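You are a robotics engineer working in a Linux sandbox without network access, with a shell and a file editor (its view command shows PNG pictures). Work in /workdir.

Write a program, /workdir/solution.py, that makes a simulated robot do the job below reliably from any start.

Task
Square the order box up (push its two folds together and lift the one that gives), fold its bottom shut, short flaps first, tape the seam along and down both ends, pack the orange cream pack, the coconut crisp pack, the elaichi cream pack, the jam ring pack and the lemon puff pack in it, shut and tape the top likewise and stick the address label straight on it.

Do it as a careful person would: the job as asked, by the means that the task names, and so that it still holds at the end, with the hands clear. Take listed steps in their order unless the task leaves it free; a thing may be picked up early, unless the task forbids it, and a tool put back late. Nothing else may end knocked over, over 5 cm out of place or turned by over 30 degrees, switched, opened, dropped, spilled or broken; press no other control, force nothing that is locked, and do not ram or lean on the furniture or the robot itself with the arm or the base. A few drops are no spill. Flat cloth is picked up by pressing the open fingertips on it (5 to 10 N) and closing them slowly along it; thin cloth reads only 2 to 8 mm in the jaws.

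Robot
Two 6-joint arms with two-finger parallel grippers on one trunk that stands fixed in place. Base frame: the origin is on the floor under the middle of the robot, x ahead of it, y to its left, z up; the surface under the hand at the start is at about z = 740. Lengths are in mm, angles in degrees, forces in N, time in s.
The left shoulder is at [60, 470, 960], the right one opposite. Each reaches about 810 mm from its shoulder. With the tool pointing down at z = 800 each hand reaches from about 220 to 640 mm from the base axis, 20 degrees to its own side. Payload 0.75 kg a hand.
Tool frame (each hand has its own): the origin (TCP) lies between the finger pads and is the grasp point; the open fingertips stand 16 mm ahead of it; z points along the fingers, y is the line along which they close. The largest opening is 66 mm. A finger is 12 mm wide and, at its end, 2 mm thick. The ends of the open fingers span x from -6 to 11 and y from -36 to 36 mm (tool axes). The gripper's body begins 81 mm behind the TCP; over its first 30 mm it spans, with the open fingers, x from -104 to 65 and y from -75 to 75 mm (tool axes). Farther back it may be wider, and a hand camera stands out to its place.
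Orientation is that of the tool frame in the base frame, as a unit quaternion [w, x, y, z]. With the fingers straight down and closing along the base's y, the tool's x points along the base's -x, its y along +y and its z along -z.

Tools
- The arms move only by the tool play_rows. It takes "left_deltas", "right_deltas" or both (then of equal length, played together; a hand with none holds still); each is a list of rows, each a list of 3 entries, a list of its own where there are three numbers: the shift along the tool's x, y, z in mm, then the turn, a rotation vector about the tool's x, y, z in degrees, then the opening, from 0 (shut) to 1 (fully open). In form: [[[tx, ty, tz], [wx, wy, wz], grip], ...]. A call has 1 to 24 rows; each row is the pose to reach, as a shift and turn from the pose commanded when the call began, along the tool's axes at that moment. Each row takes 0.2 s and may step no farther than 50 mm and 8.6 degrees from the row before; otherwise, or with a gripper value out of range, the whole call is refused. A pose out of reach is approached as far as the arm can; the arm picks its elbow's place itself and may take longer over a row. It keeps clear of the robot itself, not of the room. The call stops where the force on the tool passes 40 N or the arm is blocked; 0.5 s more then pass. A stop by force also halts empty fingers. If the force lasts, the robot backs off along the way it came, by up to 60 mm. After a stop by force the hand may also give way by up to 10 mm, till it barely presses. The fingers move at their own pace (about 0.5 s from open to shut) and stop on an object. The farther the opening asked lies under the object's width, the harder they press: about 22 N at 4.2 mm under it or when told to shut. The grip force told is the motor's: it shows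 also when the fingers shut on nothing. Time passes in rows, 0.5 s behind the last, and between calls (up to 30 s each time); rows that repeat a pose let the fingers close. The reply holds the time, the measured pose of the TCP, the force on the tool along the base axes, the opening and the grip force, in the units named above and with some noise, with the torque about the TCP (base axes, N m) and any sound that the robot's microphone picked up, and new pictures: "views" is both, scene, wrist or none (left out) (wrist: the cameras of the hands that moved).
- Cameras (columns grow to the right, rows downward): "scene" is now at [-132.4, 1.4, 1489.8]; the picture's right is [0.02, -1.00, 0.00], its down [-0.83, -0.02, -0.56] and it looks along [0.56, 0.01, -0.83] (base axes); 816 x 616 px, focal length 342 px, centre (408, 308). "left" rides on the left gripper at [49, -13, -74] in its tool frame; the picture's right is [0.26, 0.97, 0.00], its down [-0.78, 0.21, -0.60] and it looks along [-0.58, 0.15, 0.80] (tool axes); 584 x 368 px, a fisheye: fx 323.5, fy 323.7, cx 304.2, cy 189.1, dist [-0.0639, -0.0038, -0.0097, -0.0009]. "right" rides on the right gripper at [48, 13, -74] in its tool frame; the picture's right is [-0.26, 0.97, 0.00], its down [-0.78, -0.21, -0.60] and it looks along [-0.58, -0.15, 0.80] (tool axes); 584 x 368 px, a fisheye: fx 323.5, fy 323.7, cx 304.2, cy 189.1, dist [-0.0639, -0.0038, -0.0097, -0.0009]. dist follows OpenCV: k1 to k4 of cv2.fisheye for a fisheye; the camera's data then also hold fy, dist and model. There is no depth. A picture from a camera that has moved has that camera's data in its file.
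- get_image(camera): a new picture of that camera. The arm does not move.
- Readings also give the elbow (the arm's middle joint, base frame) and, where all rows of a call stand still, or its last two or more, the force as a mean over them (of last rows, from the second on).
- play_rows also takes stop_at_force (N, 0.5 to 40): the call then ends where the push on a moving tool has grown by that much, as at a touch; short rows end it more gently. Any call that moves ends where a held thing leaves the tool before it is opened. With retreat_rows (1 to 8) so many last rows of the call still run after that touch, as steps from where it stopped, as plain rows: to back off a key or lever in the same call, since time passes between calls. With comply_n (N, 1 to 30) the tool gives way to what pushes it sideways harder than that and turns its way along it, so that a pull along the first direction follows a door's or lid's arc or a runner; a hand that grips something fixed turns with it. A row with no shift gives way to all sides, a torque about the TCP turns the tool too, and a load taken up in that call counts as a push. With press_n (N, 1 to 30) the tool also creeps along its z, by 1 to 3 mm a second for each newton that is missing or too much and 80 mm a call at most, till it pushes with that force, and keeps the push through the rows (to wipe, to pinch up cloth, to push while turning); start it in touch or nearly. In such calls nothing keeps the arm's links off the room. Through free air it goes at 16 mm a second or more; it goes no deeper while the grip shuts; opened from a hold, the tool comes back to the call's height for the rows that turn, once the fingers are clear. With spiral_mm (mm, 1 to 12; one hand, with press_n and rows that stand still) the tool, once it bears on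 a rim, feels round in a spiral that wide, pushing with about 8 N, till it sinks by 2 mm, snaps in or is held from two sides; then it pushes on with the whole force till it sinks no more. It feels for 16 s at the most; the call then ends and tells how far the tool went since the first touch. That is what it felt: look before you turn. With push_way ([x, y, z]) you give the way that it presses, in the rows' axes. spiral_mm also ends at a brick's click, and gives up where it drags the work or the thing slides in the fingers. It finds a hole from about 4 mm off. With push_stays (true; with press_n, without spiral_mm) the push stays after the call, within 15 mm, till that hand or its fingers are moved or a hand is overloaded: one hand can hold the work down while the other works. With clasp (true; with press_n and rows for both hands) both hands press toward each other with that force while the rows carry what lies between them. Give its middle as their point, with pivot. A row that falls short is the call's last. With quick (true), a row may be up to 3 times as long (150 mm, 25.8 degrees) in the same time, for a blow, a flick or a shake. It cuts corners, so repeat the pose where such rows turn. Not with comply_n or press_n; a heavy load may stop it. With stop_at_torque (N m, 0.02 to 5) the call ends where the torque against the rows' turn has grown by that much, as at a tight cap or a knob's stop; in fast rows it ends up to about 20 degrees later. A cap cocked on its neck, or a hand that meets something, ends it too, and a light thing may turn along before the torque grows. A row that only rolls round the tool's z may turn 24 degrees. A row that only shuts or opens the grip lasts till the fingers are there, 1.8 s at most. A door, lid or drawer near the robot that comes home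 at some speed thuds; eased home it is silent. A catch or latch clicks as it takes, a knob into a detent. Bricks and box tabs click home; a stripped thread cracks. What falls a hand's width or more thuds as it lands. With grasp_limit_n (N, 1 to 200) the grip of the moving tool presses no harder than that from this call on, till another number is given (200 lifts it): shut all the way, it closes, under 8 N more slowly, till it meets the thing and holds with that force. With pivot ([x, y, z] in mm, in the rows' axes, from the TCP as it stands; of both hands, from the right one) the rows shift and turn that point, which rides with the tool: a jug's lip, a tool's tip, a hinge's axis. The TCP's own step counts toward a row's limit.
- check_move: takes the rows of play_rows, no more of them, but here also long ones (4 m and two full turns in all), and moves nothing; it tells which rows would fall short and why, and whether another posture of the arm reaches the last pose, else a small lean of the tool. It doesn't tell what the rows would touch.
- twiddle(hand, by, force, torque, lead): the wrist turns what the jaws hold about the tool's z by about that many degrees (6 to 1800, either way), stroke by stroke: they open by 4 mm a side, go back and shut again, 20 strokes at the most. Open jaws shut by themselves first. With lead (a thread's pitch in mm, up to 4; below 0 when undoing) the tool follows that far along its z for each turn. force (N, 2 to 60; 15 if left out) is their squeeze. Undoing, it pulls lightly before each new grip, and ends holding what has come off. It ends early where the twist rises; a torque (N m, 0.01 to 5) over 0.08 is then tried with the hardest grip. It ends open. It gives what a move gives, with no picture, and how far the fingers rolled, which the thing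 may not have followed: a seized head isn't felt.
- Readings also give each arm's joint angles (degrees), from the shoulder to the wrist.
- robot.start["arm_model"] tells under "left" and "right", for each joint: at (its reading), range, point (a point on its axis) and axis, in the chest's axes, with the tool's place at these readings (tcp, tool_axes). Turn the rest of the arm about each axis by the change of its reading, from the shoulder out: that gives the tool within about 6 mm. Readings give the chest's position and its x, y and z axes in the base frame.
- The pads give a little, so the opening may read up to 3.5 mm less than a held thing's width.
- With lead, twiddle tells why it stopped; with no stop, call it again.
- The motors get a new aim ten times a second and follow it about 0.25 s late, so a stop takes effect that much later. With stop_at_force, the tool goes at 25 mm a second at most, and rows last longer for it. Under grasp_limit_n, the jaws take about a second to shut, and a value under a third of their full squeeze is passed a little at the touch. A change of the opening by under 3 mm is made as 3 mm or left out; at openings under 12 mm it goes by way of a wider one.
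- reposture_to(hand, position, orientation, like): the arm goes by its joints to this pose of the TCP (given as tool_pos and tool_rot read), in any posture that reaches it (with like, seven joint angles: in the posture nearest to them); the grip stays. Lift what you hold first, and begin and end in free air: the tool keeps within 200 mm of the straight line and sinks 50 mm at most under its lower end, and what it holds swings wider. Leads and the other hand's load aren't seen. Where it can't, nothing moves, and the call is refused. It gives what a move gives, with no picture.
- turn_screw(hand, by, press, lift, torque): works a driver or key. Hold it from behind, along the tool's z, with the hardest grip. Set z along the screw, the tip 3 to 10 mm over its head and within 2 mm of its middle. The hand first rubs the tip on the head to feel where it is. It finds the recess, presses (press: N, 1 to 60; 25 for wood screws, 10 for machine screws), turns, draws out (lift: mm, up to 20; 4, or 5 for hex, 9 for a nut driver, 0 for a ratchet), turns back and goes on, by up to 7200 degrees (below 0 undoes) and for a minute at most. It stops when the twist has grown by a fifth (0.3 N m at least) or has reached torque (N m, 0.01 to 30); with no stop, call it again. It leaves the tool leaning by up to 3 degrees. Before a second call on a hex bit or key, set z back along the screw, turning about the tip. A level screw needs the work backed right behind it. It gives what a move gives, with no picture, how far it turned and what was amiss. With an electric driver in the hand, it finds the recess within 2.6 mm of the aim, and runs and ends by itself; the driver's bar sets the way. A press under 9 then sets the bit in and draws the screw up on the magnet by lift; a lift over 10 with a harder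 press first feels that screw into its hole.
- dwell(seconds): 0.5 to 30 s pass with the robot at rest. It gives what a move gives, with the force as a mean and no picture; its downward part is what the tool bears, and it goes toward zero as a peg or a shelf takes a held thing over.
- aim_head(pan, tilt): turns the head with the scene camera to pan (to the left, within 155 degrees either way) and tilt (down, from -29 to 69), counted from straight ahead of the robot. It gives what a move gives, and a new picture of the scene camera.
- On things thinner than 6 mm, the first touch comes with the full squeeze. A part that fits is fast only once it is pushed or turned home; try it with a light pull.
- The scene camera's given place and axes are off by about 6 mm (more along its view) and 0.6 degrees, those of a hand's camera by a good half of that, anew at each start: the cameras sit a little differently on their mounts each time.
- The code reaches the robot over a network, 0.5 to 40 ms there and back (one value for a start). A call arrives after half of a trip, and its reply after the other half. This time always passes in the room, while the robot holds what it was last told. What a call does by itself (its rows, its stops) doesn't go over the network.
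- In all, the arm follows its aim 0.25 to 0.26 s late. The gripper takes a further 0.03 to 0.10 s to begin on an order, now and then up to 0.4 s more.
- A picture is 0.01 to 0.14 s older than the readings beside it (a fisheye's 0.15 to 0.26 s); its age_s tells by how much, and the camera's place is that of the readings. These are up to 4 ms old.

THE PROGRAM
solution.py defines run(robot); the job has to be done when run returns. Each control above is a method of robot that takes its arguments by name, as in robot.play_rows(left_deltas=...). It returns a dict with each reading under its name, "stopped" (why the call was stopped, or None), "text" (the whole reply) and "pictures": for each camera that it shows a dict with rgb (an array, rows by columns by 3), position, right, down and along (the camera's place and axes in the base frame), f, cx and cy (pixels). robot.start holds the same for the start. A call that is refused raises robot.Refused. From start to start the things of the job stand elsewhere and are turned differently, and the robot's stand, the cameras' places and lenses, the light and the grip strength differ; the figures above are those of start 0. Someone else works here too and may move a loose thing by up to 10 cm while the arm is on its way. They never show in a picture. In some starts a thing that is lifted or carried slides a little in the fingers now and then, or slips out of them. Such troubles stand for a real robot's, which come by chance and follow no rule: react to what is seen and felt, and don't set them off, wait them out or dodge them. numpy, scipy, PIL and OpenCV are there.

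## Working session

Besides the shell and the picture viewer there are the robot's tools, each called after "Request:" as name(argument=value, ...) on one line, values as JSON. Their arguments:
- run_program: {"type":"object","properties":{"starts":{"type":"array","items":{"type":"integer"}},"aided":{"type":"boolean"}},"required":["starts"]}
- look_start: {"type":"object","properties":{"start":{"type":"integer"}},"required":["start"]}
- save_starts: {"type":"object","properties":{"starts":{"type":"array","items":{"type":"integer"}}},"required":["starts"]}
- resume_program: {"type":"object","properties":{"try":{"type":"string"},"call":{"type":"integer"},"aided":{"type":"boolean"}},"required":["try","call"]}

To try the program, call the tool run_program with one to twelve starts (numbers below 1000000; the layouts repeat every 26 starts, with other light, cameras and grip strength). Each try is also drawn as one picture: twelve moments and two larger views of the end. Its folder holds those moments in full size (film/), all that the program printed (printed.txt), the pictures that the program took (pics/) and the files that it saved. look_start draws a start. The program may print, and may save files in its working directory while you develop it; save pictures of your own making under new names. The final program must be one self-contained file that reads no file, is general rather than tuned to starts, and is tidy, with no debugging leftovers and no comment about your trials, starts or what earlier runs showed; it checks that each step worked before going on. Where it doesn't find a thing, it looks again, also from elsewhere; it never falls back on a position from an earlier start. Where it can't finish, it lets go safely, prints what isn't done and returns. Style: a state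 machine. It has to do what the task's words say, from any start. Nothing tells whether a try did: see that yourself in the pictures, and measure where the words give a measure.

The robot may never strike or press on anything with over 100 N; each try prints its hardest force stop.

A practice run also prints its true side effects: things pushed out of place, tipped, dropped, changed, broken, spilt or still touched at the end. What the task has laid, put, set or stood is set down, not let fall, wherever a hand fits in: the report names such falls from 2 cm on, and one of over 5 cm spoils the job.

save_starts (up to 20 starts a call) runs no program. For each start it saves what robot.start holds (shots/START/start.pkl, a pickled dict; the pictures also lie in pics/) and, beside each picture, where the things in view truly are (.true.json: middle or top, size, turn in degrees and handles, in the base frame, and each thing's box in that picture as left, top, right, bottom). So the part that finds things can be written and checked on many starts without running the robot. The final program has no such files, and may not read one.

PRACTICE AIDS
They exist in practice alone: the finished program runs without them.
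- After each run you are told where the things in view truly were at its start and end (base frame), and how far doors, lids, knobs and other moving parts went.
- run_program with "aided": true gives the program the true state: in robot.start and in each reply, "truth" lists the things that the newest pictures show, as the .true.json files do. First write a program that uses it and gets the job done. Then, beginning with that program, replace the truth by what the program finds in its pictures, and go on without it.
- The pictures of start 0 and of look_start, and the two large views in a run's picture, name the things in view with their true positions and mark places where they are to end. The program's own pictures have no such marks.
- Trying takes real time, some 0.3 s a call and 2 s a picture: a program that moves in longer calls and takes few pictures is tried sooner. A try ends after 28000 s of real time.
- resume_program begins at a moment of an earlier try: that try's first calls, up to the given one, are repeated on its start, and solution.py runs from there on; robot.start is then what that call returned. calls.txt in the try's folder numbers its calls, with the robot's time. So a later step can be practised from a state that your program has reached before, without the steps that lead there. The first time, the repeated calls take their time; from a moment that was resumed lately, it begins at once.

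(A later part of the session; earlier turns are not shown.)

```bash
cd /workdir && cat src/h_job.py | sed -n 420,740p
```

```text
        self.expect(replace(self.box, shear=90))
        return self.present_box

    def present_box(self):
        self.see_box()
        self.place_box(TAPE_SITE, 10, 3)
        return self.shut_flaps

    def shut_flaps(self):
        body, box = self.body, self.see_box()
        self.see_flaps(0, 2, 1, 3)
        if box.end == 'bottom':
            self.fold_bottom_flaps(self.box)
        else:
            self.fold_top_flaps(self.box)
        box = self.box
        body.call('dwell', seconds=10)
        body.go(self.left, on_long_flap(box, -1, 90, 15))
        self.left.hold('flaps')
        along, across = box.level_axes
        body.lift_off(self.right, Z * 30 + (across - along) * 10, Z * 70 + (across - along) * 40)
        self.expect(replace(box, **{box.end: SHUT}))
        self.rest(self.right)
        box = self.see_box()
        ajar = self.edges.fit_flaps(box, box.end, (0, 2), range(30, 96, 3))
        if self.edges.rate(ajar) > self.edges.rate(box) + 8 and min(getattr(ajar, box.end)) < 82:
            self.left.hold(None)
            self.expect(box.ajar)
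            raise Trouble('the long flaps have not gone down')
        self.done(f'shut its {box.end}')
        self.bare = [up_first_end, onto_seam, along_seam, down_last_end]
        return self.tape_seam

    def fold_bottom_flaps(self, box):
        """Bends both short flaps well past shut, so that they stay, and folds the long ones over them."""
        body = self.body

        def short(*values):
            return [on_short_flap(box, side, *values) for side in (1, -1)]

        if min(box.bottom[1::2]) < 80 and max(box.bottom[::2]) < 35:
            way = sweep(short, [(0, 0, 90, 25), *SHORT_FOLD, *OVERBEND])
            self.approach_both(short(0, 0, 90, 25), *way)
            body.both(*way, step=10)
            body.call('dwell', seconds=20)
            body.both(*[short(*key) for key in SHORT_RETURN], step=15)
            self.expect(replace(box, bottom=(0, 88, 0, 88)))
            self.rest()
            self.see_box()
            if min(self.see_flaps(1, 3)) < 78:
                raise Trouble('a short flap has sprung back')
            box = self.box
        beside, way = on_long_flaps(box, 0, 0, 17), sweep(partial(on_long_flaps, box), LONG_FOLD)
        self.approach_both([raised(pose, Z * 40) for pose in beside], beside, *way)
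        body.both(beside)
        body.both(on_long_flaps(box, 0), *way, step=10)

    def fold_top_flaps(self, box):
        """The packs are under the right short flap, so the right hand keeps it down till a long flap is over it."""
        body, left, right = self.body, self.left, self.right
        along = box.level_axes[0]
        folding = [(0, 0, 90, 25), *SHORT_FOLD]
        way = sweep(lambda *values: (on_short_flap(box, 1, *values), pinning_short_flap(box, *values)), folding)
        bend = sweep(partial(on_short_flap, box, 1), [SHORT_FOLD[-1], *OVERBEND])
        self.approach({left: [on_short_flap(box, 1, *folding[0]), *(pair[0] for pair in way), *bend],
                       right: [pinning_short_flap(box, *folding[0]), *(pair[1] for pair in way)]})
        body.both(*way, step=10)
        body.go(left, *bend, step=10)
        body.go(right, pinning_short_flap(box, 90, 6, 25), pinning_short_flap(box, 94, 16, 25), step=7)
        body.call('dwell', seconds=12)
        body.go(left, *[on_short_flap(box, 1, *key) for key in SHORT_RETURN], step=15)
        self.expect(replace(box, top=(0, 88, 0, 90)))
        for arm, side in ((left, -1), (right, 1)):
            if arm is right:
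                body.lift_off(right, Z * 25, Z * 110 - along * 50)
            long = partial(on_long_flap, box, side)
            way = sweep(long, LONG_FOLD)
            body.grip(arm, way[0][2], wait=1)
            reach(body, arm, [raised(long(0, 0, 17), Z * 40), long(0, 0, 17), *way])
            body.go(arm, long(0, 0, 17))
            body.go(arm, long(0, 0), *way[:5], step=10)
        body.both(*sweep(partial(on_long_flaps, box), LONG_FOLD[1:]), step=10)

    def hold_seam(self):
        """Puts the left hand astride the seam, unless it is there."""
        pose = on_long_flap(self.box, -1, 90, 15)
        if self.left.holds == 'flaps' and self.left.grip > 0.5:
            return
        if self.left.holds == 'flaps':
            self.body.lift_off(self.left, Z * 25)
            self.body.go(self.left, raised(pose, Z * 25))
        else:
            self.approach({self.left: [raised(pose, Z * 60), pose]})
        self.body.go(self.left, raised(pose, FREE), pose, step=10)
        self.left.hold('flaps')

    def lay_tape(self, stretch, rips):
        """Lays a stretch if it is still bare, a second time if too little tape is heard to come off; tells if it caught."""
        for force in (8, 10):
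            hover, *keys = stretch(force)
            self.roll_tape(hover)
            if stretch is not down_last_end:            # there the roll hides the roller from the camera
                self.see_gun_in_hand()
            if stretch not in self.bare or self.roll_tape(hover, *keys) >= rips:
                return True
        return False

    def tape_seam(self):
        body, right = self.body, self.right
        if right.holds == 'gun' and right.opening > 12:
            self.put_gun(GUN_PARK)
            self.rest(right)
        self.see_box()
        self.hold_seam()
        self.take_gun()
        box = self.see_box()
        self.turn_gun(hanging=True)
        self.lay_tape(up_first_end, 1)
        if not self.lay_tape(onto_seam, 2):
            raise Trouble('the tape has not caught on the flaps')
        self.roll_tape((-50, 36, -10))
        body.lift_off(self.left, Z * 20)
        body.go(self.left, beside_seam(box, gap=25))
        body.go(self.left, beside_seam(box), beside_seam(box, 18), step=10)
        body.glide(right, postures(right.shoulder, *self.roller(-50, 40, 24)[:2])[1], 5)
        self.lay_tape(along_seam, 3)
        self.roll_tape((124, 36, 50))
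        self.lay_tape(down_last_end, 1)
        self.roll_tape((208, 30, 48), (208, 70, 45))
        return self.check_tape

    def check_tape(self):
        if self.left.holds == 'flaps':
            self.left.hold(None)
            self.body.lift_off(self.left, Z * 50)
        self.rest(self.left)
        if self.right.holds == 'gun':
            self.put_gun(GUN_PARK)
        self.rest()
        box, top = self.see_box(self.box.ajar), self.edges.view
        along, across = box.level_axes
        seam = np.outer(range(-118, 120, 4), along)
        if getattr(box, box.end) != SHUT:
            print('The flaps have sprung open.')
            self.to_do.insert(0, f'shut its {box.end}')
            return self.shut_flaps
        end = peek(self.body, self.right, box.lid - 134 * along - 20 * Z, along - Z * 0.9, 220)
        self.rest()
        down = np.outer(range(12, 42, 3), -Z)
        spots = {up_first_end: (end, down - 134 * along), onto_seam: (top, seam[:18]), along_seam: (top, seam[18:]),
                 down_last_end: (top, down + 134 * along)}
        self.bare = [stretch for stretch, (view, points) in spots.items()
                     if np.count_nonzero(~taped(view, box.lid + points, across)) > 1]
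        if self.bare:
            print('Tape is missing:', ', '.join(stretch.__name__.replace('_', ' ') for stretch in self.bare))
            return self.tape_seam
        self.done(f'tape its {box.end}')
        return self.stand_upright if box.end == 'bottom' else self.take_label

    def stand_upright(self):
        if self.see_box(replace(self.box, roll=UPRIGHT)).roll != UPRIGHT:
            self.place_box(ROLL_SITE, 25, 6)
            self.roll_box(UPRIGHT, PACK_SITE)
            self.rest()
            if self.see_box(replace(self.box, roll=BOTTOM_UP)).roll != UPRIGHT:
                raise Trouble('the box has not turned')
        return self.pack

    def pack(self):
        body, arm = self.body, self.left
        name = next(iter(self.packs))
        down, spot, level = PACK_SLOTS[list(PACKS).index(name)]
        if arm.holds != 'pack' or arm.opening < 42:
            arm.hold(None)
            self.see_box()
            self.place_box(PACK_SITE, 25, 6)
            self.rest(self.right)
            self.take_pack(name)
        box = self.see_box()
        along, across = box.level_axes

        def inside(where, height, grip=None):
            return on_pack(vec(box.x, box.y, TABLE + height) + along * where - across * 10, across, grip)

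        height = level + 33
        way = [inside(down, 255), inside(down, height + 50), inside(down, height + 4), inside(spot, height + 4), inside(spot, height)]
        self.approach({arm: way})
        body.go(arm, way[1])
        body.go(arm, *way[2:], step=10)
        if arm.opening < 42:
            raise Trouble(f'the {name} has slipped out')
        arm.hold(None)
        body.grip(arm, 0.8)
        body.go(arm, inside(spot, height + 50), step=15)
        body.go(arm, inside(spot / 2, 255))
        del self.packs[name]
        self.done(f'pack the {name}')
        return self.pack if self.packs else self.present_box

    def take_pack(self, name):
        body, arm = self.body, self.left
        pack = self.see_pack(name)
        way = pack.axes[:, 0] * np.sign(pack.axes[:, 0] @ vec(-0.5, 1, 0))
        body.grip(arm, 0.87, wait=1)
        high = vec(min(pack.p[0], 520), pack.p[1], PACK_LEVEL + 228)
        reach(body, arm, [on_pack(pack.p + Z * 120 + way * 60, way), on_pack(pack.p, way), on_pack(high, way)])
        seen = find_pack(body.look(arm), name, pack.p - 100, pack.p + 100)
        if seen is None or np.linalg.norm(seen.p - pack.p) > 25:
            raise Trouble(f'the {name} has been moved')
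        way = seen.axes[:, 0] * np.sign(seen.axes[:, 0] @ way)
        grasp = seen.p + Z * 13 + way * ((pack.p - seen.p) @ way)
        body.go(arm, on_pack(grasp + Z * 42, way))
        self.confirm(f'the {name}', arm, [(PACKS[name], PACK_SHAPE)], seen, 7)
        body.go(arm, on_pack(grasp, way), step=12)
        body.grip(arm, 0.6)
        if not 42 < arm.opening < 52:
            body.grip(arm, 0.87)
            raise Trouble(f'the {name} is not in the jaws')
        del body.blocks[name]
        p, R = arm.goal
        arm.hold('pack', 1.2, PACK_GRASP, PACK_GRASP, (seen.p - p + PACK_SHAPE @ seen.axes.T) @ R, -R[2])
        body.go(arm, on_pack(grasp + Z * 30, way), step=10)
        body.go(arm, on_pack(grasp + Z * 70, way), on_pack(high, way))

    def take_label(self):
        body, arm = self.body, self.right
        self.see_box()
        self.place_box(LABEL_SITE, 25, 8)
        self.rest()
        label = self.seek('the label', find_label)
        way = label.axes[:, 0]
        edge = label.p - way * 44
        route = [on_label(edge + Z * up - way * back, way, 22, 0.35) for back, up in ((40, 25), (25, 0), (0, 0), (50, 56), (70, 160))]
        body.grip(arm, 0.35, wait=1)
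        reach(body, arm, route)
        body.go(arm, route[1], step=10)
        body.go(arm, route[2], step=6)
        body.grip(arm, 0, wait=4)
        arm.hold('label', corners=lattice((-38, 38), (0, -35), (20, 115)))
        body.go(arm, route[3][:2], step=5)
        body.go(arm, route[4][:2])
        return self.stick_label

    def stick_label(self):
        body, left, right = self.body, self.left, self.right
        box = self.see_box()
        along, across = box.level_axes
        middle = box.lid + across * LABEL_OFF_SEAM

        def edge(spot, height, grip=None):
            return on_label(middle + along * spot + Z * height, along, 30, grip)

        def finger(spot, aside, force=0.0, gap=0.0):
            return touch(middle + along * spot + across * aside + Z * gap, frame(lean(along, 28), across), HEEL, 0.3, -Z * force)

        arc = [edge(57 - np.sqrt(102 ** 2 - height ** 2), height) for height in (65, 55, 45, 30, 15, 6)]
        self.approach({right: [edge(-28, 110), *arc, edge(-85, 60)], left: [finger(60, 0, gap=110), finger(35, 0), finger(-52, 0)]})
        body.go(right, edge(-28, 80), step=10)
        body.go(right, *arc, step=5, wait=1)
        body.go(left, finger(45, 0, gap=20))
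        body.go(left, finger(45, 0), finger(45, 0, 6), finger(0, 0, 6), step=8)
        body.go(right, edge(-45, 8, 0.2), wait=3)
        right.hold(None)
        body.go(right, edge(-75, 8), step=4)
        body.go(right, edge(-100, 60))
        self.rest(right)
        for aside in (0, 22, -22):
            body.go(left, finger(0, aside, gap=8), finger(0, aside), *[finger(spot, aside, 6) for spot in (0, -52, 52)],
                    finger(52, aside), finger(52, aside, gap=8), step=10)
        body.lift_off(left, Z * 60)
        self.rest()
        self.done('stick the label on')
        return self.return_gun

    def return_gun(self):
        self.take_gun()
        self.put_gun(self.gun_home)
        self.rest()
        self.see_gun()
        if np.linalg.norm(self.gun.p - self.gun_home.p) > 25 or abs(wrap(self.gun.yaw - self.gun_home.yaw)) > 12:
            raise Trouble('the tape gun is not back in its place')
        self.done('put the tape gun back')
        return None


# Angle, force, and distance from the crease and from the flap, along the way of a folding hand.
SHORT_FOLD = [(0, 0, 66, 15), (0, 0, 66, 0), (45, 3.5, 62, 0), (90, 4, 58, 0)]
OVERBEND = [(115, 4.5, 58, 0), (145, 5, 58, 0)]
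SHORT_RETURN = [(115, 2), (90, 0), (70, 0), (45, 0, 80), (15, 0, 115)]
LONG_FOLD = [(0, 0), (20, 4.5), (48, 5.5), (70, 6), (85, 7), (90, 7)]


# The stretches of the tape. A key is where the roller is along and over the lid, the gun's slope, and its pushes.
def up_first_end(force):
    return [(-172, 34, -15), (-172, -42, -15), (-146, -42, -15, 3), *[(-124, height, -15, force) for height in (-42, -22, 8)],
            (-152, 8, -15), (-152, 34, -10)]


def onto_seam(force):
    return [(-118, 30, -10), (-118, 16, -10), *[(spot, 12, -10, 0, force) for spot in (-118, -85, -50)], (-50, 12, -10),
            (-50, 36, -10)]


def along_seam(force):
    pressing = [(spot, 12, slope, 0, force) for spot, slope in ((-55, 24), (-10, 25), (35, 27), (90, 38), (128, 48))]
    return [(-55, 30, 24), (-55, 16, 24), *pressing, (124, 14, 50), (124, 34, 50)]


def down_last_end(force):
    return [(172, 24, 60), (166, -18, 66), (148, -18, 68, -force), (148, -40, 68, -force), (176, -40, 60), (180, 0, 58)]


def run(robot):
    Job(robot).run()
```

```bash
cd /workdir && cat src/g_poses.py src/f_things.py
```

```text
# ------------------------------------------------------------- hand poses
# A pose is (position, axes, grip, push). "Along" is the box's length, towards its left end.

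FREE = np.zeros(3)
HEEL, TOE = vec(-4, 0, 17), vec(8, 0, 17)               # the two corners of the fingertips
PAD = vec(2, 0, 17)


def lean(side, angle):
    """The way of fingers that point down from a hand leaning over to one side."""
    return -Z * cosd(angle) - unit(side) * sind(angle)


def touch(point, R, contact, grip=None, push=FREE):
    """The pose that puts a point of the tool at a place."""
    return point - R @ contact, R, grip, push


def raised(pose, shift):
    return pose[0] + shift, pose[1], pose[2], FREE


def sweep(pose, keys, count=5):
    """Poses along straight stretches between lists of a pose function's arguments."""
    return [pose(*values) for one, other in zip(keys, keys[1:]) for values in np.linspace(one, other, count + 1)[1:]]


def on_folds(box, shear, force=0.0, left_lean=12.0, right_lean=0.0, gap=0.0):
    """The left fingertips standing on the table at one fold of the flat box, the right pushing and lifting the other."""
    along, across = box.level_axes
    fold = vec(box.x, box.y, TABLE) + 130 * along
    chord = -along * (260 + 180 * cosd(shear)) + Z * 176 * (sind(shear) - sind(2))
    out, rise = along * (4 * sind(shear) + gap), Z * np.interp(shear, (20, 70), (4, -5))
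    return (touch(fold + out + along * 12 * cosd(left_lean), frame(lean(along, left_lean), across), HEEL, 0.8,
                  along * (unit(chord) @ along) * force - Z * min(force, 3)),
            touch(fold + chord - out - 8 * along + rise, frame(lean(-along, right_lean), -across), TIP * Z, 0.8,
                  -unit(chord) * force))


def on_corner(box, shear, force):
    """The right hand bearing on the upper right corner of the box, which lies on its front wall."""
    along, across = box.level_axes
    up, out = -along * cosd(shear) + Z * sind(shear), -along * sind(shear) - Z * cosd(shear)
    point = vec(box.x, box.y, TABLE + 4) - 130 * along + 170 * up + out * (4 + 10 * np.tan(np.radians(max(0, 111 - shear))))
    return touch(point, frame(lean(along, 10), -across), TOE, 0.8, -up * force - out * min(force, 1.5))


def on_back(box, shear, force=0.0, gap=0.0):
    """The left hand pressing on the back wall of the box, which lies on its front wall."""
    along, across = box.level_axes
    point = vec(box.x, box.y, TABLE + 8 + gap) + along * (80 - 180 * cosd(shear)) + Z * 180 * sind(shear)
    return touch(point, frame(lean(along, 15), across), HEEL, 0.8, along * min(force, 1.5) * (shear < 100) - Z * force)


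def on_flat(box, force=0.0, lift=0.0):
    """Both hands pressing on the flat box, to slide it."""
    along = box.level_axes[0]
    return [touch(box.lid + along * spot + Z * lift, turn(Z * (box.yaw + twist)) @ frame(lean(X, 10), Y), HEEL, 0.8, -Z * force)
            for twist, spot in ((-45, 70), (180, -230))]


def on_corners(box, force=0.0, gap=0.0, lift=0.0):
    """Both hands astride opposite upright edges of the shut box, to slide it."""
    along, across = box.level_axes
    corner, out = along * 134 - across * 94, unit(along - across)
    return [touch(box.lid + side * (corner + out * gap) + Z * lift, frame(lean(side * Y - X / 2, 8), np.cross(side * out, Z)),
                  vec(13, 0, -8), 0.8, -side * out * force) for side in (1, -1)]


def on_flap_tops(box, grip, lift=0.0):
    """Both hands pinching the upright short flaps from above."""
    along, angles = box.level_axes[0], getattr(box, box.end)[1::2]
    return [(box.centre + side * along * (132 - 76 * sind(angle)) + Z * (49 + 76 * cosd(angle) + lift),
             frame(lean(side * Y - X, max(6, lift / 3)), along), grip, FREE) for side, angle in zip((1, -1), angles)]


def on_ends(middle, yaw, roll, dip, force=0.0, gap=0.0):
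    """Both hands clasping the end walls: the left with shut fingers as a pivot, the right with open ones."""
    along, across, _ = turn(Z * yaw).T
    return [touch(middle + side * along * (133 + gap),
                  turn(across * -side * dip) @ turn(along * roll) @ frame(-side * along, side * across), PAD,
                  float(side < 0), -side * along * force) for side in (1, -1)]


def on_short_flap(box, side, angle, force=0.0, radius=58.0, gap=0.0):
    """A hand folding the short flap at one end; it can bend the flap on into the box."""
    along, across = box.level_axes
    end = side * along
    normal = end * cosd(angle) + Z * sind(angle)
    early = np.clip(1 - angle / 60, 0, 1)
    way = lean(end, 15 + 15 * early) if side > 0 else lean(end * (1 - 0.7 * early) + across * early, 15 + 10 * early)
    point = box.centre + end * 130 + Z * 49 + radius * (Z * cosd(angle) - end * sind(angle)) + normal * (4 + gap)
    return touch(point, frame(way, side * across), TOE + (PAD - TOE) * np.clip((angle - 65) / 25, 0, 1), 0.5, -normal * force)


def pinning_short_flap(box, angle, force=0.0, radius=58.0, gap=0.0):
    """The right hand folding its short flap with shut fingers, which leave room for a long flap."""
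    along, across = box.level_axes
    normal = -along * cosd(angle) + Z * sind(angle)
    point = (box.centre - along * 130 + Z * 49 + radius * (Z * cosd(angle) + along * sind(angle)) + normal * (4 + gap)
             + across * np.interp(radius, (25, 58), (12, 0)))
    return touch(point, frame(lean(-along, 30 * (1 - angle / 90)), along), vec(2, 2, 17), 0, -normal * force)


def on_long_flap(box, side, angle, force=0.0, gap=0.0):
    """The left (side -1) or right (side 1) hand folding a long flap; the left ends astride the seam."""
    along, across = box.level_axes
    normal = side * across * cosd(angle) + Z * sind(angle)
    spot = 45 - side * np.interp(angle, (20, 45, 70, 85), (12, 20, 28, 30))
    if side < 0:
        tilt = np.interp(angle, (0, 20, 45, 70, 85, 90), (0, 5, 20, 20, 12, 0))
        R = turn(along * tilt) @ turn(Z * (min(box.yaw, 130) - 25)) @ frame(lean(X, 35 - angle / 4.5), Y)
        contact = TOE + (HEEL - TOE) * np.clip(angle / 60, 0, 1) - 24 * Y
    else:
        R = frame(lean(across - along * 0.6, 45), along)
        contact = min((HEEL, TOE), key=lambda corner: normal @ R @ corner)
    point = (box.centre + along * spot + side * across * 90 + Z * 53
             + 70 * (Z * cosd(angle) - side * across * sind(angle)) + normal * (4 + gap))
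    return touch(point, R, contact, 0.72 * (side < 0), -normal * force)


def on_long_flaps(box, *values):
    return [on_long_flap(box, side, *values) for side in (-1, 1)]


def beside_seam(box, force=0.0, gap=0.0):
    """The left hand holding the box by the far edge of its upper face."""
    along, across = box.level_axes
    R = frame(lean(along / 2 - across, 18), along + across / 2)
    return touch(box.lid + along * 75 - across * 80 + Z * (2 + gap), R, HEEL, 0.1, -Z * force)


def on_handle(gun):
    """The grasp of the gun's handle, aslant so that its end comes to rest against the hand."""
    ahead, aside, _ = gun.axes.T
    return gun.p - gun.axes @ GUN_GRASP, frame(lean(-ahead, GUN_SLANT), aside)


def gun_in_hand(slant, ahead=0.0, up=0.0):
    """The held gun's position and axes in the tool frame."""
    axes = turn(Y * (slant + 180))
    return axes @ (GUN_GRASP + (ahead, 0, up)), axes


def on_pack(point, way, grip=None):
    """The grasp of a pack whose length lies this way."""
    return touch(point, frame(lean(way, 20), np.cross(way, Z)), PACK_GRASP, grip)


def on_label(point, way, dip, grip=None):
    """The grasp of the label's edge, with one finger above it and one below."""
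    return touch(point, frame(way * cosd(dip) - Z * sind(dip), Z), TIP * Z, grip)


GUN_GRASP, GUN_SLANT = vec(54, 17.3, 10), 30.0
PACK_GRASP = vec(2, 0, 13)


# --------------------------------------------------- seeing the other things

WOOD = vec(150, 119, 85)
# Hue from and to, saturation from and to, and brightness from and to, once the wood looks like WOOD.
COLOURS = {'red': (-20, 9, 0.5, 1, 35, 999), 'tape': (18, 40, 0.58, 1, 45, 999), 'orange': (4, 34, 0.68, 1, 70, 999),
           'yellow': (43, 85, 0.5, 1, 45, 999), 'green': (95, 140, 0.35, 1, 60, 999), 'tray': (140, 175, 0.3, 1, 25, 130),
           'white': (-180, 180, 0, 0.22, 135, 999), 'robot': (-180, 180, 0, 0.35, 0, 85)}
PACKS = {'orange cream pack': 'orange', 'coconut crisp pack': 'white', 'elaichi cream pack': 'green',
         'jam ring pack': 'red', 'lemon puff pack': 'yellow'}


def circle(radius, count=16):
    angles = np.arange(count) * 360 / count
    return radius * np.column_stack([cosd(angles), sind(angles), 0 * angles])


def cylinder(centre, radius, low, high):
    return np.vstack([circle(radius) + (*centre, z) for z in (low, high)])


# Shapes are lists of a colour and the corners of a convex part. The gun's x runs from its handle to its roll.
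PACK_SHAPE = np.vstack([cylinder((0, 0), 23, -52, 52)[:, ::-1], lattice((-67, 67), (-23, 23), [0])])
LABEL_SHAPE = [('white', lattice((-57, 57), (-38, 38), [0]))]
ROLL, ROLLER = vec(34, 7.5, 0), vec(141.5, -50.5, 0)
GUN_SHAPE = [('tape', cylinder(ROLL[:2], 55, -22, 26)), ('red', cylinder(ROLL[:2], 37, 26, 27)),
             ('red', lattice((-153, -33), (-28, -7), (-16, 20)))]
HELD_GUN_SHAPE = [('tape', np.vstack([cylinder(ROLLER[:2], 12, -22, 26), cylinder((27, -46), 1, -22, 26)])),
                  GUN_SHAPE[0], GUN_SHAPE[2]]
GUN_LEVEL, PACK_LEVEL = TABLE + 28, TABLE + 24


@dataclass(frozen=True)
class Place:
    p: np.ndarray
    yaw: float

    @property
    def axes(self):
        return turn(Z * self.yaw)


def white_balance(views):
    """The gains that give the table's wood its usual colour in one camera's pictures."""
    spots, logs = lattice(range(280, 900, 8), range(-550, 600, 8), [TABLE]), []
    for view in views:
        pixels = np.rint(view.pixel(spots)).astype(int)
        ahead = (spots - view.p) @ view.R[:, 2] > 0.6 * np.linalg.norm(spots - view.p, axis=1)
        columns, rows = pixels[ahead & (pixels >= 0).all(1) & (pixels < view.rgb.shape[1::-1]).all(1)].T
        logs.append(np.log(view.rgb[rows, columns] + 1.0))
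    red, green, blue = np.vstack(logs).T
    wood = (red - blue > 0.25) & (np.abs(red - green - 0.27) < 0.23) & (np.abs(red - 4.65) < 0.85)
    if wood.sum() < 200:
        raise Trouble('a camera does not show the table')
    return WOOD / np.exp(np.median(red[wood]) - vec(0, np.median((red - green)[wood]), np.median((red - blue)[wood])))


def coloured(view, colour):
    """1 where a picture has this colour and 0 elsewhere."""
    hsv = cv2.cvtColor(cv2.GaussianBlur((view.rgb * view.gains).astype(np.float32), (0, 0), 0.6), cv2.COLOR_RGB2HSV)
    hsv[..., 0] = wrap(hsv[..., 0])
    limits = np.reshape(COLOURS[colour], (3, 2))
    return ((hsv >= limits[:, 0]) & (hsv <= limits[:, 1])).all(2).astype(np.float32)


def sample(view, image, points):
    """A picture's values at a grid of points of the room."""
    pixels = view.pixel(points).astype(np.float32)
    return cv2.remap(image, pixels[..., 0], pixels[..., 1], cv2.INTER_LINEAR)


def level_grid(low, high, z, pitch):
    xs, ys = np.meshgrid(np.arange(low[0], high[0], pitch), np.arange(low[1], high[1], pitch), indexing='ij')
    return np.dstack([xs, ys, np.full(xs.shape, float(z))])


def best_bar(grid, mask, length, width, yaws=range(0, 180, 6)):
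    """Where on a level grid a bar of this size holds most of a mask, with little of it round about."""
    pitch = grid[1, 0, 0] - grid[0, 0, 0]
    offsets = level_grid(*np.outer((-1, 1), (1, 1)) * (pitch * (int(length * 0.75 / pitch) + 5)) + [[0], [1]], 0, pitch)
    found = []
    for yaw in yaws:
        over = (np.abs(offsets @ turn(Z * yaw))[..., :2] - (length / 2, width / 2)).max(2)
        inside, ring = over < 0, (over > 3) & (over < 18)
        response = cv2.filter2D(mask, -1, inside / inside.sum() - ring / ring.sum(), borderType=cv2.BORDER_CONSTANT)
        found.append((response.max(), yaw, response.argmax()))
    share, yaw, index = max(found)
    return Place(grid.reshape(-1, 3)[index], yaw), share


class Silhouette:
    """Rates how well a coloured shape covers its colours in a picture; the robot may hide parts of it."""

    def __init__(self, view, shape, p, R, miss=1.0):
        self.view, self.shape = view, shape
        pixels = view.pixel(p + np.vstack([points for _, points in shape]) @ R.T)
        size = np.linalg.norm(p - view.p) / view.focal[0]
        self.corner, self.zoom = pixels.min(0) - 45 / size, size * 1.2
        self.size = np.clip((np.ptp(pixels, axis=0) + 90 / size) * self.zoom, 8, 600).astype(int)
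        self.crop = np.column_stack([np.eye(2), -self.corner]) * self.zoom
        seen = 1 - coloured(view, 'robot')
        gains = [coloured(view, colour) * (1 + miss) - miss * seen for colour, _ in shape]
        self.gains = [cv2.warpAffine(gain, self.crop, self.size.tolist()) for gain in gains]

    def cover(self, p, R):
        """The summed agreement and the area of the shape at this pose."""
        parts = np.zeros(self.size[::-1], np.uint8)
        for i, (_, points) in enumerate(self.shape):
            pixels = (self.view.pixel(p + points @ R.T) - self.corner) * self.zoom
            cv2.fillConvexPoly(parts, cv2.convexHull(np.rint(pixels * 16).astype(np.int32)), i + 1, cv2.LINE_8, 4)
        return sum(gain[parts == i + 1].sum() for i, gain in enumerate(self.gains)), max(1, np.count_nonzero(parts))

    def fit(self, pose, steps):
        """The parameters of pose() that fit best, sought from zero on, and the share of the shape that agrees."""
        best, scale = np.zeros(len(steps)), 1.0
        score, area = self.cover(*pose(best))
        moves = np.array([move for move in np.ndindex((3,) * len(steps)) if 0 < np.count_nonzero(np.subtract(move, 1)) < 3])
        for _ in range(60):
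            tries = best + (moves - 1) * steps * scale
            covers = [self.cover(*pose(values)) for values in tries]
            pick = max(range(len(tries)), key=lambda i: covers[i][0])
            if covers[pick][0] > score:
                best, (score, area) = tries[pick], covers[pick]
            elif scale < 0.1:
                break
            else:
                scale /= 2
        return best, score / area


def fit_place(view, shape, place, miss=1.0):
    """Refines where a level thing lies; also gives the share of it that has the right colours."""
    found, share = Silhouette(view, shape, place.p, place.axes, miss).fit(
        lambda v: (place.p + place.axes @ (v[0], v[1], 0), turn(Z * (place.yaw + v[2]))), vec(6, 6, 4))
    return Place(place.p + place.axes @ (found[0], found[1], 0), place.yaw + found[2]), share


def find_label(view, low=(520, -330), high=(850, 0)):
    """The label on its feeder, or None."""
    grid = level_grid(low, high, LABEL_LEVEL, 2.0)
    place, share = best_bar(grid, sample(view, coloured(view, 'white'), grid), 114, 76, range(-45, 45, 5))
    return fit_place(view, LABEL_SHAPE, place, 0.3)[0] if share > 0.4 else None


def find_gun(view, low=(200, -720), high=(900, 300)):
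    """The tape gun lying on the table with its roll up, or None."""
    grid = level_grid(low, high, GUN_LEVEL + 26, 3.0)
    radius = np.linalg.norm(level_grid((-57, -57), (58, 58), 0, 3.0), axis=2)
    core, rim = (cv2.filter2D(sample(view, coloured(view, colour), grid), -1, spot / spot.sum())
                 for colour, spot in (('red', radius < 35), ('tape', np.abs(radius - 47) < 8)))
    if (core * rim).max() < 0.15:
        return None
    roll, red = grid.reshape(-1, 3)[(core * rim).argmax()] - Z * 26, coloured(view, 'red')
    handles = [roll + (lattice(range(-150, -35, 5), (-24, -17, -10), [0]) - ROLL) @ turn(Z * yaw).T
               for yaw in range(-180, 180, 3)]
    yaw = 3 * cv2.blur(sample(view, red, np.array(handles)).mean(1), (1, 5)).argmax() - 180
    place, share = fit_place(view, GUN_SHAPE, Place(roll - turn(Z * yaw) @ ROLL, yaw))
    return place if share > 0.3 else None


def find_pack(view, name, low, high, keep_off=()):
    """A pack lying on the tray or the table outside the given blocks, or None."""
    grid = level_grid(low, high, PACK_LEVEL, 3.0)
    mask = sample(view, coloured(view, PACKS[name]), grid)
    for block in keep_off:
        mask[block.distance(grid) < 20] = 0
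    place, share = best_bar(grid, mask, 135, 52)
    return fit_place(view, [(PACKS[name], PACK_SHAPE)], place, 0.1)[0] if share > 0.2 else None


def taped(view, spots, across):
    """For each spot of a seam, whether there is tape on both its sides; hidden spots count as taped."""
    bright, warm, _ = chroma(view)
    grid = spots[:, None] + np.outer((-48, -42, 42, 48, -9, -6, 6, 9), across)
    bright, warm, hidden = (sample(view, image, grid) for image in (bright, warm, coloured(view, 'robot')))
    card = hidden[:, :4] < 0.1
    if not card.any():
        return np.ones(len(spots), bool)
    tape = (warm - np.median(warm[:, :4][card]) > 0.25) | (bright - np.median(bright[:, :4][card]) > 0.3)
    return (tape | (cv2.dilate(hidden, np.ones((3, 3))) > 0.1))[:, 4:].reshape(-1, 2, 2).any(2).all(1)
```

```bash
cd /workdir && cat src/a_geom.py src/b_arms.py
```

```text
from collections import Counter
from contextlib import suppress
from dataclasses import dataclass, replace
from functools import cached_property, partial

import cv2
import numpy as np
from scipy.ndimage import map_coordinates
from scipy.spatial.distance import cdist
from scipy.spatial.transform import Rotation

X, Y, Z = np.eye(3)
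TABLE = 740.0


class Trouble(Exception):
    """A step did not give the result that it should have."""


# ---------------------------------------------------------------- geometry

def vec(*values):
    return np.array(values, float)


def unit(v):
    return np.asarray(v, float) / np.linalg.norm(v)


def sind(a):
    return np.sin(np.radians(a))


def cosd(a):
    return np.cos(np.radians(a))


def wrap(a, period=360.0):
    return (a + period / 2) % period - period / 2


def heading(v):
    return np.degrees(np.arctan2(v[1], v[0]))


def turn(v):
    """Rotation matrix of a rotation vector in degrees."""
    return cv2.Rodrigues(np.radians(np.asarray(v, float)))[0]


def turn_of(R):
    return np.degrees(Rotation.from_matrix(R).as_rotvec())


def frame(z, y):
    """Tool axes from the way the fingers point and the line they close along."""
    z = unit(z)
    y = unit(y - z * (y @ z))
    return np.column_stack([np.cross(y, z), y, z])


def from_quat(q):
    return Rotation.from_quat([q[1], q[2], q[3], q[0]]).as_matrix()


def to_quat(R):
    x, y, z, w = Rotation.from_matrix(R).as_quat().tolist()
    return [w, x, y, z]


# -------------------------------------------------------------- kinematics
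# Joints: waist, shoulder, elbow, forearm roll, wrist pitch, wrist roll.

UPPER_ARM, FOREARM, HAND, ELBOW_CRANK = 305.9, 300.0, 200.0, 11.25
JOINT_LOW = vec(-175, -104, 2, -175, -105, -175)
JOINT_HIGH = vec(175, 70, 178, 175, 126, 175)


def chain(shoulder, q):
    """Tool position and axes, and a point and the axis of each joint."""
    waist = turn(Z * q[0])
    elbow = shoulder + waist @ vec(sind(q[1] + ELBOW_CRANK), 0, cosd(q[1] + ELBOW_CRANK)) * UPPER_ARM
    fore = waist @ turn(Y * (q[1] + q[2] - 90))
    wrist = elbow + FOREARM * fore[:, 0]
    rolled = fore @ turn(X * q[3])
    hand = rolled @ turn(Y * q[4]) @ turn(X * q[5])
    R = np.column_stack([-hand[:, 2], hand[:, 1], hand[:, 0]])
    points = np.array([shoulder, shoulder, elbow, wrist, wrist, wrist])
    axes = np.array([Z, waist[:, 1], waist[:, 1], fore[:, 0], rolled[:, 1], hand[:, 0]])
    return wrist + HAND * R[:, 2], R, points, axes


def jacobian(shoulder, q, at):
    """Shift of a point (mm) and turn (degrees) for a degree of each joint."""
    _, _, points, axes = chain(shoulder, q)
    return np.vstack([np.radians(np.cross(axes, at - points)).T, axes.T])


def postures(shoulder, p, R):
    """Both wrist postures that give a tool pose; none if it is out of reach."""
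    w = p - HAND * R[:, 2] - shoulder
    d = np.linalg.norm(w)
    if not 60 < d < UPPER_ARM + FOREARM - 0.5:
        return []
    lift = np.degrees(np.arccos((UPPER_ARM ** 2 + d * d - FOREARM ** 2) / (2 * UPPER_ARM * d)))
    bend = np.degrees(np.arccos((d * d - UPPER_ARM ** 2 - FOREARM ** 2) / (2 * UPPER_ARM * FOREARM)))
    arm = [heading(w), np.degrees(np.arctan2(np.hypot(w[0], w[1]), w[2])) - lift - ELBOW_CRANK, bend + ELBOW_CRANK]
    fore = turn(Z * arm[0]) @ turn(Y * (arm[1] + arm[2] - 90))
    M = fore.T @ np.column_stack([R[:, 2], R[:, 1], -R[:, 0]])
    a, b, c = np.degrees([np.arctan2(M[1, 0], -M[2, 0]), np.arccos(np.clip(M[0, 0], -1, 1)),
                          np.arctan2(M[0, 1], M[0, 2])])
    return [vec(*arm, a, b, c), vec(*arm, wrap(a + 180), -b, wrap(c + 180))]


def joint_room(q):
    """Degrees left to the nearest joint limit."""
    return min((q - JOINT_LOW).min(), (JOINT_HIGH - q).min())


# ----------------------------------------------------------------- cameras

class View:
    """A picture with the pose and the lens of the camera that took it."""

    def __init__(self, picture):
        self.rgb = picture['rgb']
        self.p = np.array(picture['position'], float)
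        u, _, vt = np.linalg.svd(np.column_stack([picture['right'], picture['down'], picture['along']]))
        self.R = u @ vt
        self.focal = vec(picture['f'], picture.get('fy', picture['f']))
        self.centre = vec(picture['cx'], picture['cy'])
        self.dist = picture.get('dist')

    def _stretch(self, angle):
        a2, k = angle * angle, self.dist
        return 1 + a2 * (k[0] + a2 * (k[1] + a2 * (k[2] + a2 * k[3])))

    def pixel(self, points):
        q = (np.asarray(points, float) - self.p) @ self.R
        if self.dist is None:
            return q[..., :2] / np.maximum(q[..., 2:], 1.0) * self.focal + self.centre
        r = np.hypot(q[..., 0], q[..., 1]) + 1e-9
        angle = np.arctan2(r, q[..., 2])
        scale = angle * self._stretch(np.minimum(angle, 1.15)) / r
        return q[..., :2] * scale[..., None] * self.focal + self.centre

    def ray(self, pixels):
        m = (np.asarray(pixels, float) - self.centre) / self.focal
        if self.dist is None:
            q = np.concatenate([m, np.ones_like(m[..., :1])], -1)
        else:
            r = np.linalg.norm(m, axis=-1, keepdims=True) + 1e-9
            angle = r
            for _ in range(10):
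                angle = r / self._stretch(np.minimum(angle, 1.15))
            q = np.concatenate([m / r * np.sin(angle), np.cos(angle)], -1)
        q = q @ self.R.T
        return q / np.linalg.norm(q, axis=-1, keepdims=True)

    def on_level(self, pixels, z):
        d = self.ray(pixels)
        return self.p + d * (z - self.p[2]) / d[..., 2:]


# -------------------------------------------------------------------- arms

TIP = 16.0                                              # fingertips ahead of the TCP
SAG = vec(0, 0.15, -0.10, 0, 0, 0)                      # motors rest this far off their aim ...
SAG_PER_NM = vec(0, 0.145, 0.155, 0.45, 0.30, 0.5)      # ... and this much more under load
GIVE_PER_NM = vec(0.8, 0.21, 0.25, 0.9, 0.45, 4.5)       # what they give to a push on the tool
DRAG = vec(0.08, 0.20, 0.14, 0.17, 0.25, 0.30)          # friction makes them trail by this ...
DRAG_PER_NM = vec(0, 0.085, 0.105, 0.40, 0.05, 0.3)     # ... and by this much more under load
MOST_TORQUE = 10.0                                      # the shoulder cannot bear much more (N m)


class Arm:
    """One arm. Poses are true ones: joint offsets, sag and friction are allowed for here."""

    def __init__(self, name, reading):
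        self.name = name
        self.side = 1 if name == 'left' else -1
        self.signs = vec(-1, 1, 1, -1, 1, -1) if name == 'left' else np.ones(6)
        self.shoulder = np.array(reading['chest position']) + reading['arm_model'][name]['point'][1]
        self.offset = np.zeros(6)
        self.mount = (np.zeros(3), np.eye(3))
        self.way = np.zeros(6)
        self.push = np.zeros(3)
        self.hold(None)
        self.read(reading)
        self.grip = min(1.0, self.opening / 66)
        self.aim = (self.read_p, self.read_R)
        self.goal_q = self.q

    def hold(self, thing, weight=0.0, middle=TIP * Z, contact=TIP * Z, corners=(), underside=Z):
        """Notes what the hand holds, with its points and the side that is to stay down, in tool axes."""
        self.holds, self.load, self.contact, self.underside = thing, (weight, middle), contact, underside
        self.carried = np.reshape(corners, (-1, 3))

    def read(self, reading):
        self.motors = np.array(reading[self.name + '_joint angles'])[[0, 1, 3, 4, 5, 6]] * self.signs
        self.read_p = np.array(reading[self.name + '_tool_pos'])
        self.read_R = from_quat(reading[self.name + '_tool_rot'])
        self.force = np.array(reading[self.name + '_wrist_force'])
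        self.opening = reading[self.name + '_opening']

    @property
    def q(self):
        return self.motors + self.offset

    @property
    def pose(self):
        """Where the tool is."""
        p, R = chain(self.shoulder, self.q)[:2]
        p0, R0 = chain(self.shoulder, self.motors)[:2]
        return self.read_p + p - p0, R @ R0.T @ self.read_R

    @property
    def goal(self):
        """Where the tool was last sent."""
        return chain(self.shoulder, self.goal_q)[:2]

    @property
    def lag(self):
        """How far the point of contact is held off its goal."""
        (p, R), (goal_p, goal_R) = self.pose, self.goal
        return p - goal_p + (R - goal_R) @ self.contact

    def solve(self, p, R, near=None):
        """The joint angles for a pose that lie nearest to the given ones."""
        near = self.goal_q if near is None else near
        found = postures(self.shoulder, p, R)
        if not found:
            raise Trouble(f'the {self.name} arm cannot reach {np.round(p)}')
        return min(found, key=lambda q: np.abs(q - near).sum())

    def torque(self, q):
        """What the weight of the arm and its load puts on each joint (N m)."""
        p, R, points, axes = chain(self.shoulder, q)
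        shoulder, elbow, wrist = points[1:4]
        weights = [((shoulder + elbow) / 2, 7.8, 2), (elbow + 0.35 * (wrist - elbow), 3.1, 3),
                   (elbow + 0.8 * (wrist - elbow), 3.9, 4), (wrist + 40 * R[:, 2], 1.2, 5),
                   (wrist + 100 * R[:, 2] - 10 * R[:, 0], 6.4, 6), (p + R @ self.load[1], self.load[0], 6)]
        torque = np.zeros(6)
        for at, newtons, joints in weights:
            torque[:joints] += newtons / 1000 * (np.cross(at - points, -Z) * axes).sum(1)[:joints]
        return torque

    def give(self, q):
        """How the joints yield (degrees) to a newton along each axis at the point of contact."""
        p, R, points, axes = chain(self.shoulder, q)
        return GIVE_PER_NM[:, None] * np.cross(axes, p + R @ self.contact - points) / 1000

    @property
    def felt(self):
        """The force with which the tool pushes, from how far the joints are held off their aim."""
        give, off = self.give(self.q), self.q - self.goal_q
        trust = 1 / vec(0.1, 0.2, 0.2, 0.3, 0.25, 0.5)
        return self.push - np.linalg.lstsq(give * trust[:, None], off * trust, rcond=None)[0]

    def command(self, q, way, push):
        """The pose to command so that the joints, moving this way, rest at q and push with this force."""
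        torque = self.torque(q)
        lead = (DRAG + DRAG_PER_NM * np.abs(torque)) * way - SAG - SAG_PER_NM * torque + self.give(q) @ push
        return chain(self.shoulder, q - self.offset + lead)[:2]

    def plan(self, path):
        """Rows (joints, way, commanded pose, grip, push) along a path of (position, axes, grip, push)."""
        q, way, rows = self.goal_q, self.way, []
        for p, R, grip, push in path:
            new = self.solve(p, R, q)
            if joint_room(new - self.offset) < 1 or np.abs(new - q).max() > 22:
                raise Trouble(f'the {self.name} arm has no posture for {np.round(p)}')
            q, way = new, np.clip(way + (new - q) / 0.15, -1, 1)
            rows.append((q, way, self.command(q, way, push), grip, push))
        return rows


class Body:
    """The robot: both arms and the cameras."""

    def __init__(self, robot):
        self.robot = robot
        self.left, self.right = self.arms = Arm('left', robot.start), Arm('right', robot.start)
        self.head_shift, self.head_turn = np.zeros(3), np.eye(3)
        self.gains = {}
        self.blocks = {}
        self.heard = ''

    def call(self, name, **arguments):
        try:
            reply = getattr(self.robot, name)(**arguments)
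        except self.robot.Refused as refusal:
            raise Trouble(f'{name} was refused: {refusal}') from None
        if 'left_tool_pos' in reply:
            for arm in self.arms:
                arm.read(reply)
        self.heard += str(reply.get('heard', ''))
        return reply

    def look(self, arm=None):
        """A picture from an arm's camera or, with none, from the head's."""
        name = arm.name if arm else 'scene'
        self.call('dwell', seconds=0.5)
        view = View(self.call('get_image', camera=name)['pictures'][name])
        view.arm, view.gains = arm, self.gains.get(name)
        if arm is None:
            view.p, view.R = view.p + self.head_shift, self.head_turn @ view.R
        else:
            p, view.tool = arm.pose
            to_true = view.tool @ arm.read_R.T
            view.p = p + to_true @ (view.p - arm.read_p) + view.tool @ arm.mount[0]
            view.R = view.tool @ arm.mount[1] @ arm.read_R.T @ view.R
            view.q = arm.q
        return view

    def swing(self, arm, q, splits=3):
        """Takes an arm through free air to these joint angles, in halves if the whole way is refused."""
        way = np.clip(arm.way + (q - arm.q) / 0.15, -1, 1)
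        p, R = arm.command(q, way, np.zeros(3))
        like = np.insert((q - arm.offset) * arm.signs, 2, 0.0)
        try:
            reply = self.call('reposture_to', hand=arm.name, position=p.tolist(), orientation=to_quat(R),
                              like=like.tolist())
        except Trouble:
            if not splits:
                raise
            self.swing(arm, (arm.goal_q + q) / 2, splits - 1)
            return self.swing(arm, q, splits - 1)
        arm.goal_q, arm.way, arm.aim, arm.push = q, way, (p, R), np.zeros(3)
        if reply['stopped']:
            arm.goal_q, arm.aim = arm.q, (arm.read_p, arm.read_R)
            raise Trouble(f'the {arm.name} arm was stopped on its way')

    def glide(self, arm, q, legs):
        """Takes the point of contact along a straight line by the joints, which also gets past a straight wrist."""
        start = arm.goal_q
        ends = [p + R @ arm.contact for p, R, *_ in (chain(arm.shoulder, start), chain(arm.shoulder, q))]
        for k in np.linspace(0, 1, legs + 1)[1:]:
            now = start + (q - start) * k
            for _ in range(10):
                p, R = chain(arm.shoulder, now)[:2]
                at = p + R @ arm.contact
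                now[:3] += np.linalg.solve(jacobian(arm.shoulder, now, at)[:3, :3], ends[0] + (ends[1] - ends[0]) * k - at)
            self.swing(arm, now)

    def move(self, routes, step=24.0, spin=6.0, wait=0):
        """Moves arms in step along their lists of (position, axes, grip, push); None keeps a value."""
        paths = {arm: [(*arm.goal, arm.grip, arm.push)] for arm in routes}
        for i in range(max(map(len, routes.values()))):
            legs, count = {}, 1
            for arm, route in routes.items():
                old = paths[arm][-1]
                new = tuple(route[min(i, len(route) - 1)]) + (None,) * 3
                p, R, grip, push = (was if now is None else now for was, now in zip(old, new))
                shift, twist, more = p - old[0], turn_of(old[1].T @ R), push - old[3]
                legs[arm] = (old, shift, twist, grip, more)
                count = max(count, np.linalg.norm(shift) / step + np.linalg.norm(more) / 3,
                            np.linalg.norm(twist) / spin + np.linalg.norm(more) / 10)
            count = int(np.ceil(count - 1e-6))
            for arm, (old, shift, twist, grip, more) in legs.items():
                paths[arm] += [(old[0] + shift * k / count, old[1] @ turn(twist * k / count), grip,
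                                old[3] + more * k / count) for k in range(1, count + 1)]
        plans = {arm: arm.plan(path[1:] + path[-1:] * wait) for arm, path in paths.items()}
        for first in range(0, len(next(iter(plans.values()))), 24):
            self._play({arm: rows[first:first + 24] for arm, rows in plans.items()})

    def _play(self, plans):
        deltas = {arm.name + '_deltas': [[(arm.aim[1].T @ (p - arm.aim[0])).tolist(),
                                          turn_of(arm.aim[1].T @ R).tolist(), float(grip)]
                                         for _, _, (p, R), grip, _ in rows] for arm, rows in plans.items()}
        reply = self.call('play_rows', **deltas)
        if reply['stopped'] or any('out of reach' in key for key in reply):
            for arm, rows in plans.items():
                _, arm.way, _, arm.grip, _ = min(rows, key=lambda row: np.abs(row[0] - arm.q).sum())
                arm.goal_q, arm.aim, arm.push = arm.q, (arm.read_p, arm.read_R), np.zeros(3)
            for arm in plans:
                with suppress(Trouble):
                    self.swing(arm, arm.q, splits=0)
            raise Trouble(reply['stopped'] or 'a hand fell short of its path')
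        for arm, rows in plans.items():
            arm.goal_q, arm.way, arm.aim, arm.grip, arm.push = rows[-1]

    def go(self, arm, *route, **options):
        self.move({arm: route}, **options)

    def both(self, *pairs, **options):
        self.move(dict(zip(self.arms, zip(*pairs))), **options)

    def grip(self, arm, grip, wait=3):
        self.go(arm, (None, None, grip), wait=wait)

    def lift_off(self, arm, *shifts):
        """Ends a push and takes the hand through these shifts from where it is."""
        p, R = arm.goal
        self.go(arm, (p, R, None, np.zeros(3)), *[(p + shift, R) for shift in shifts], step=15)
```

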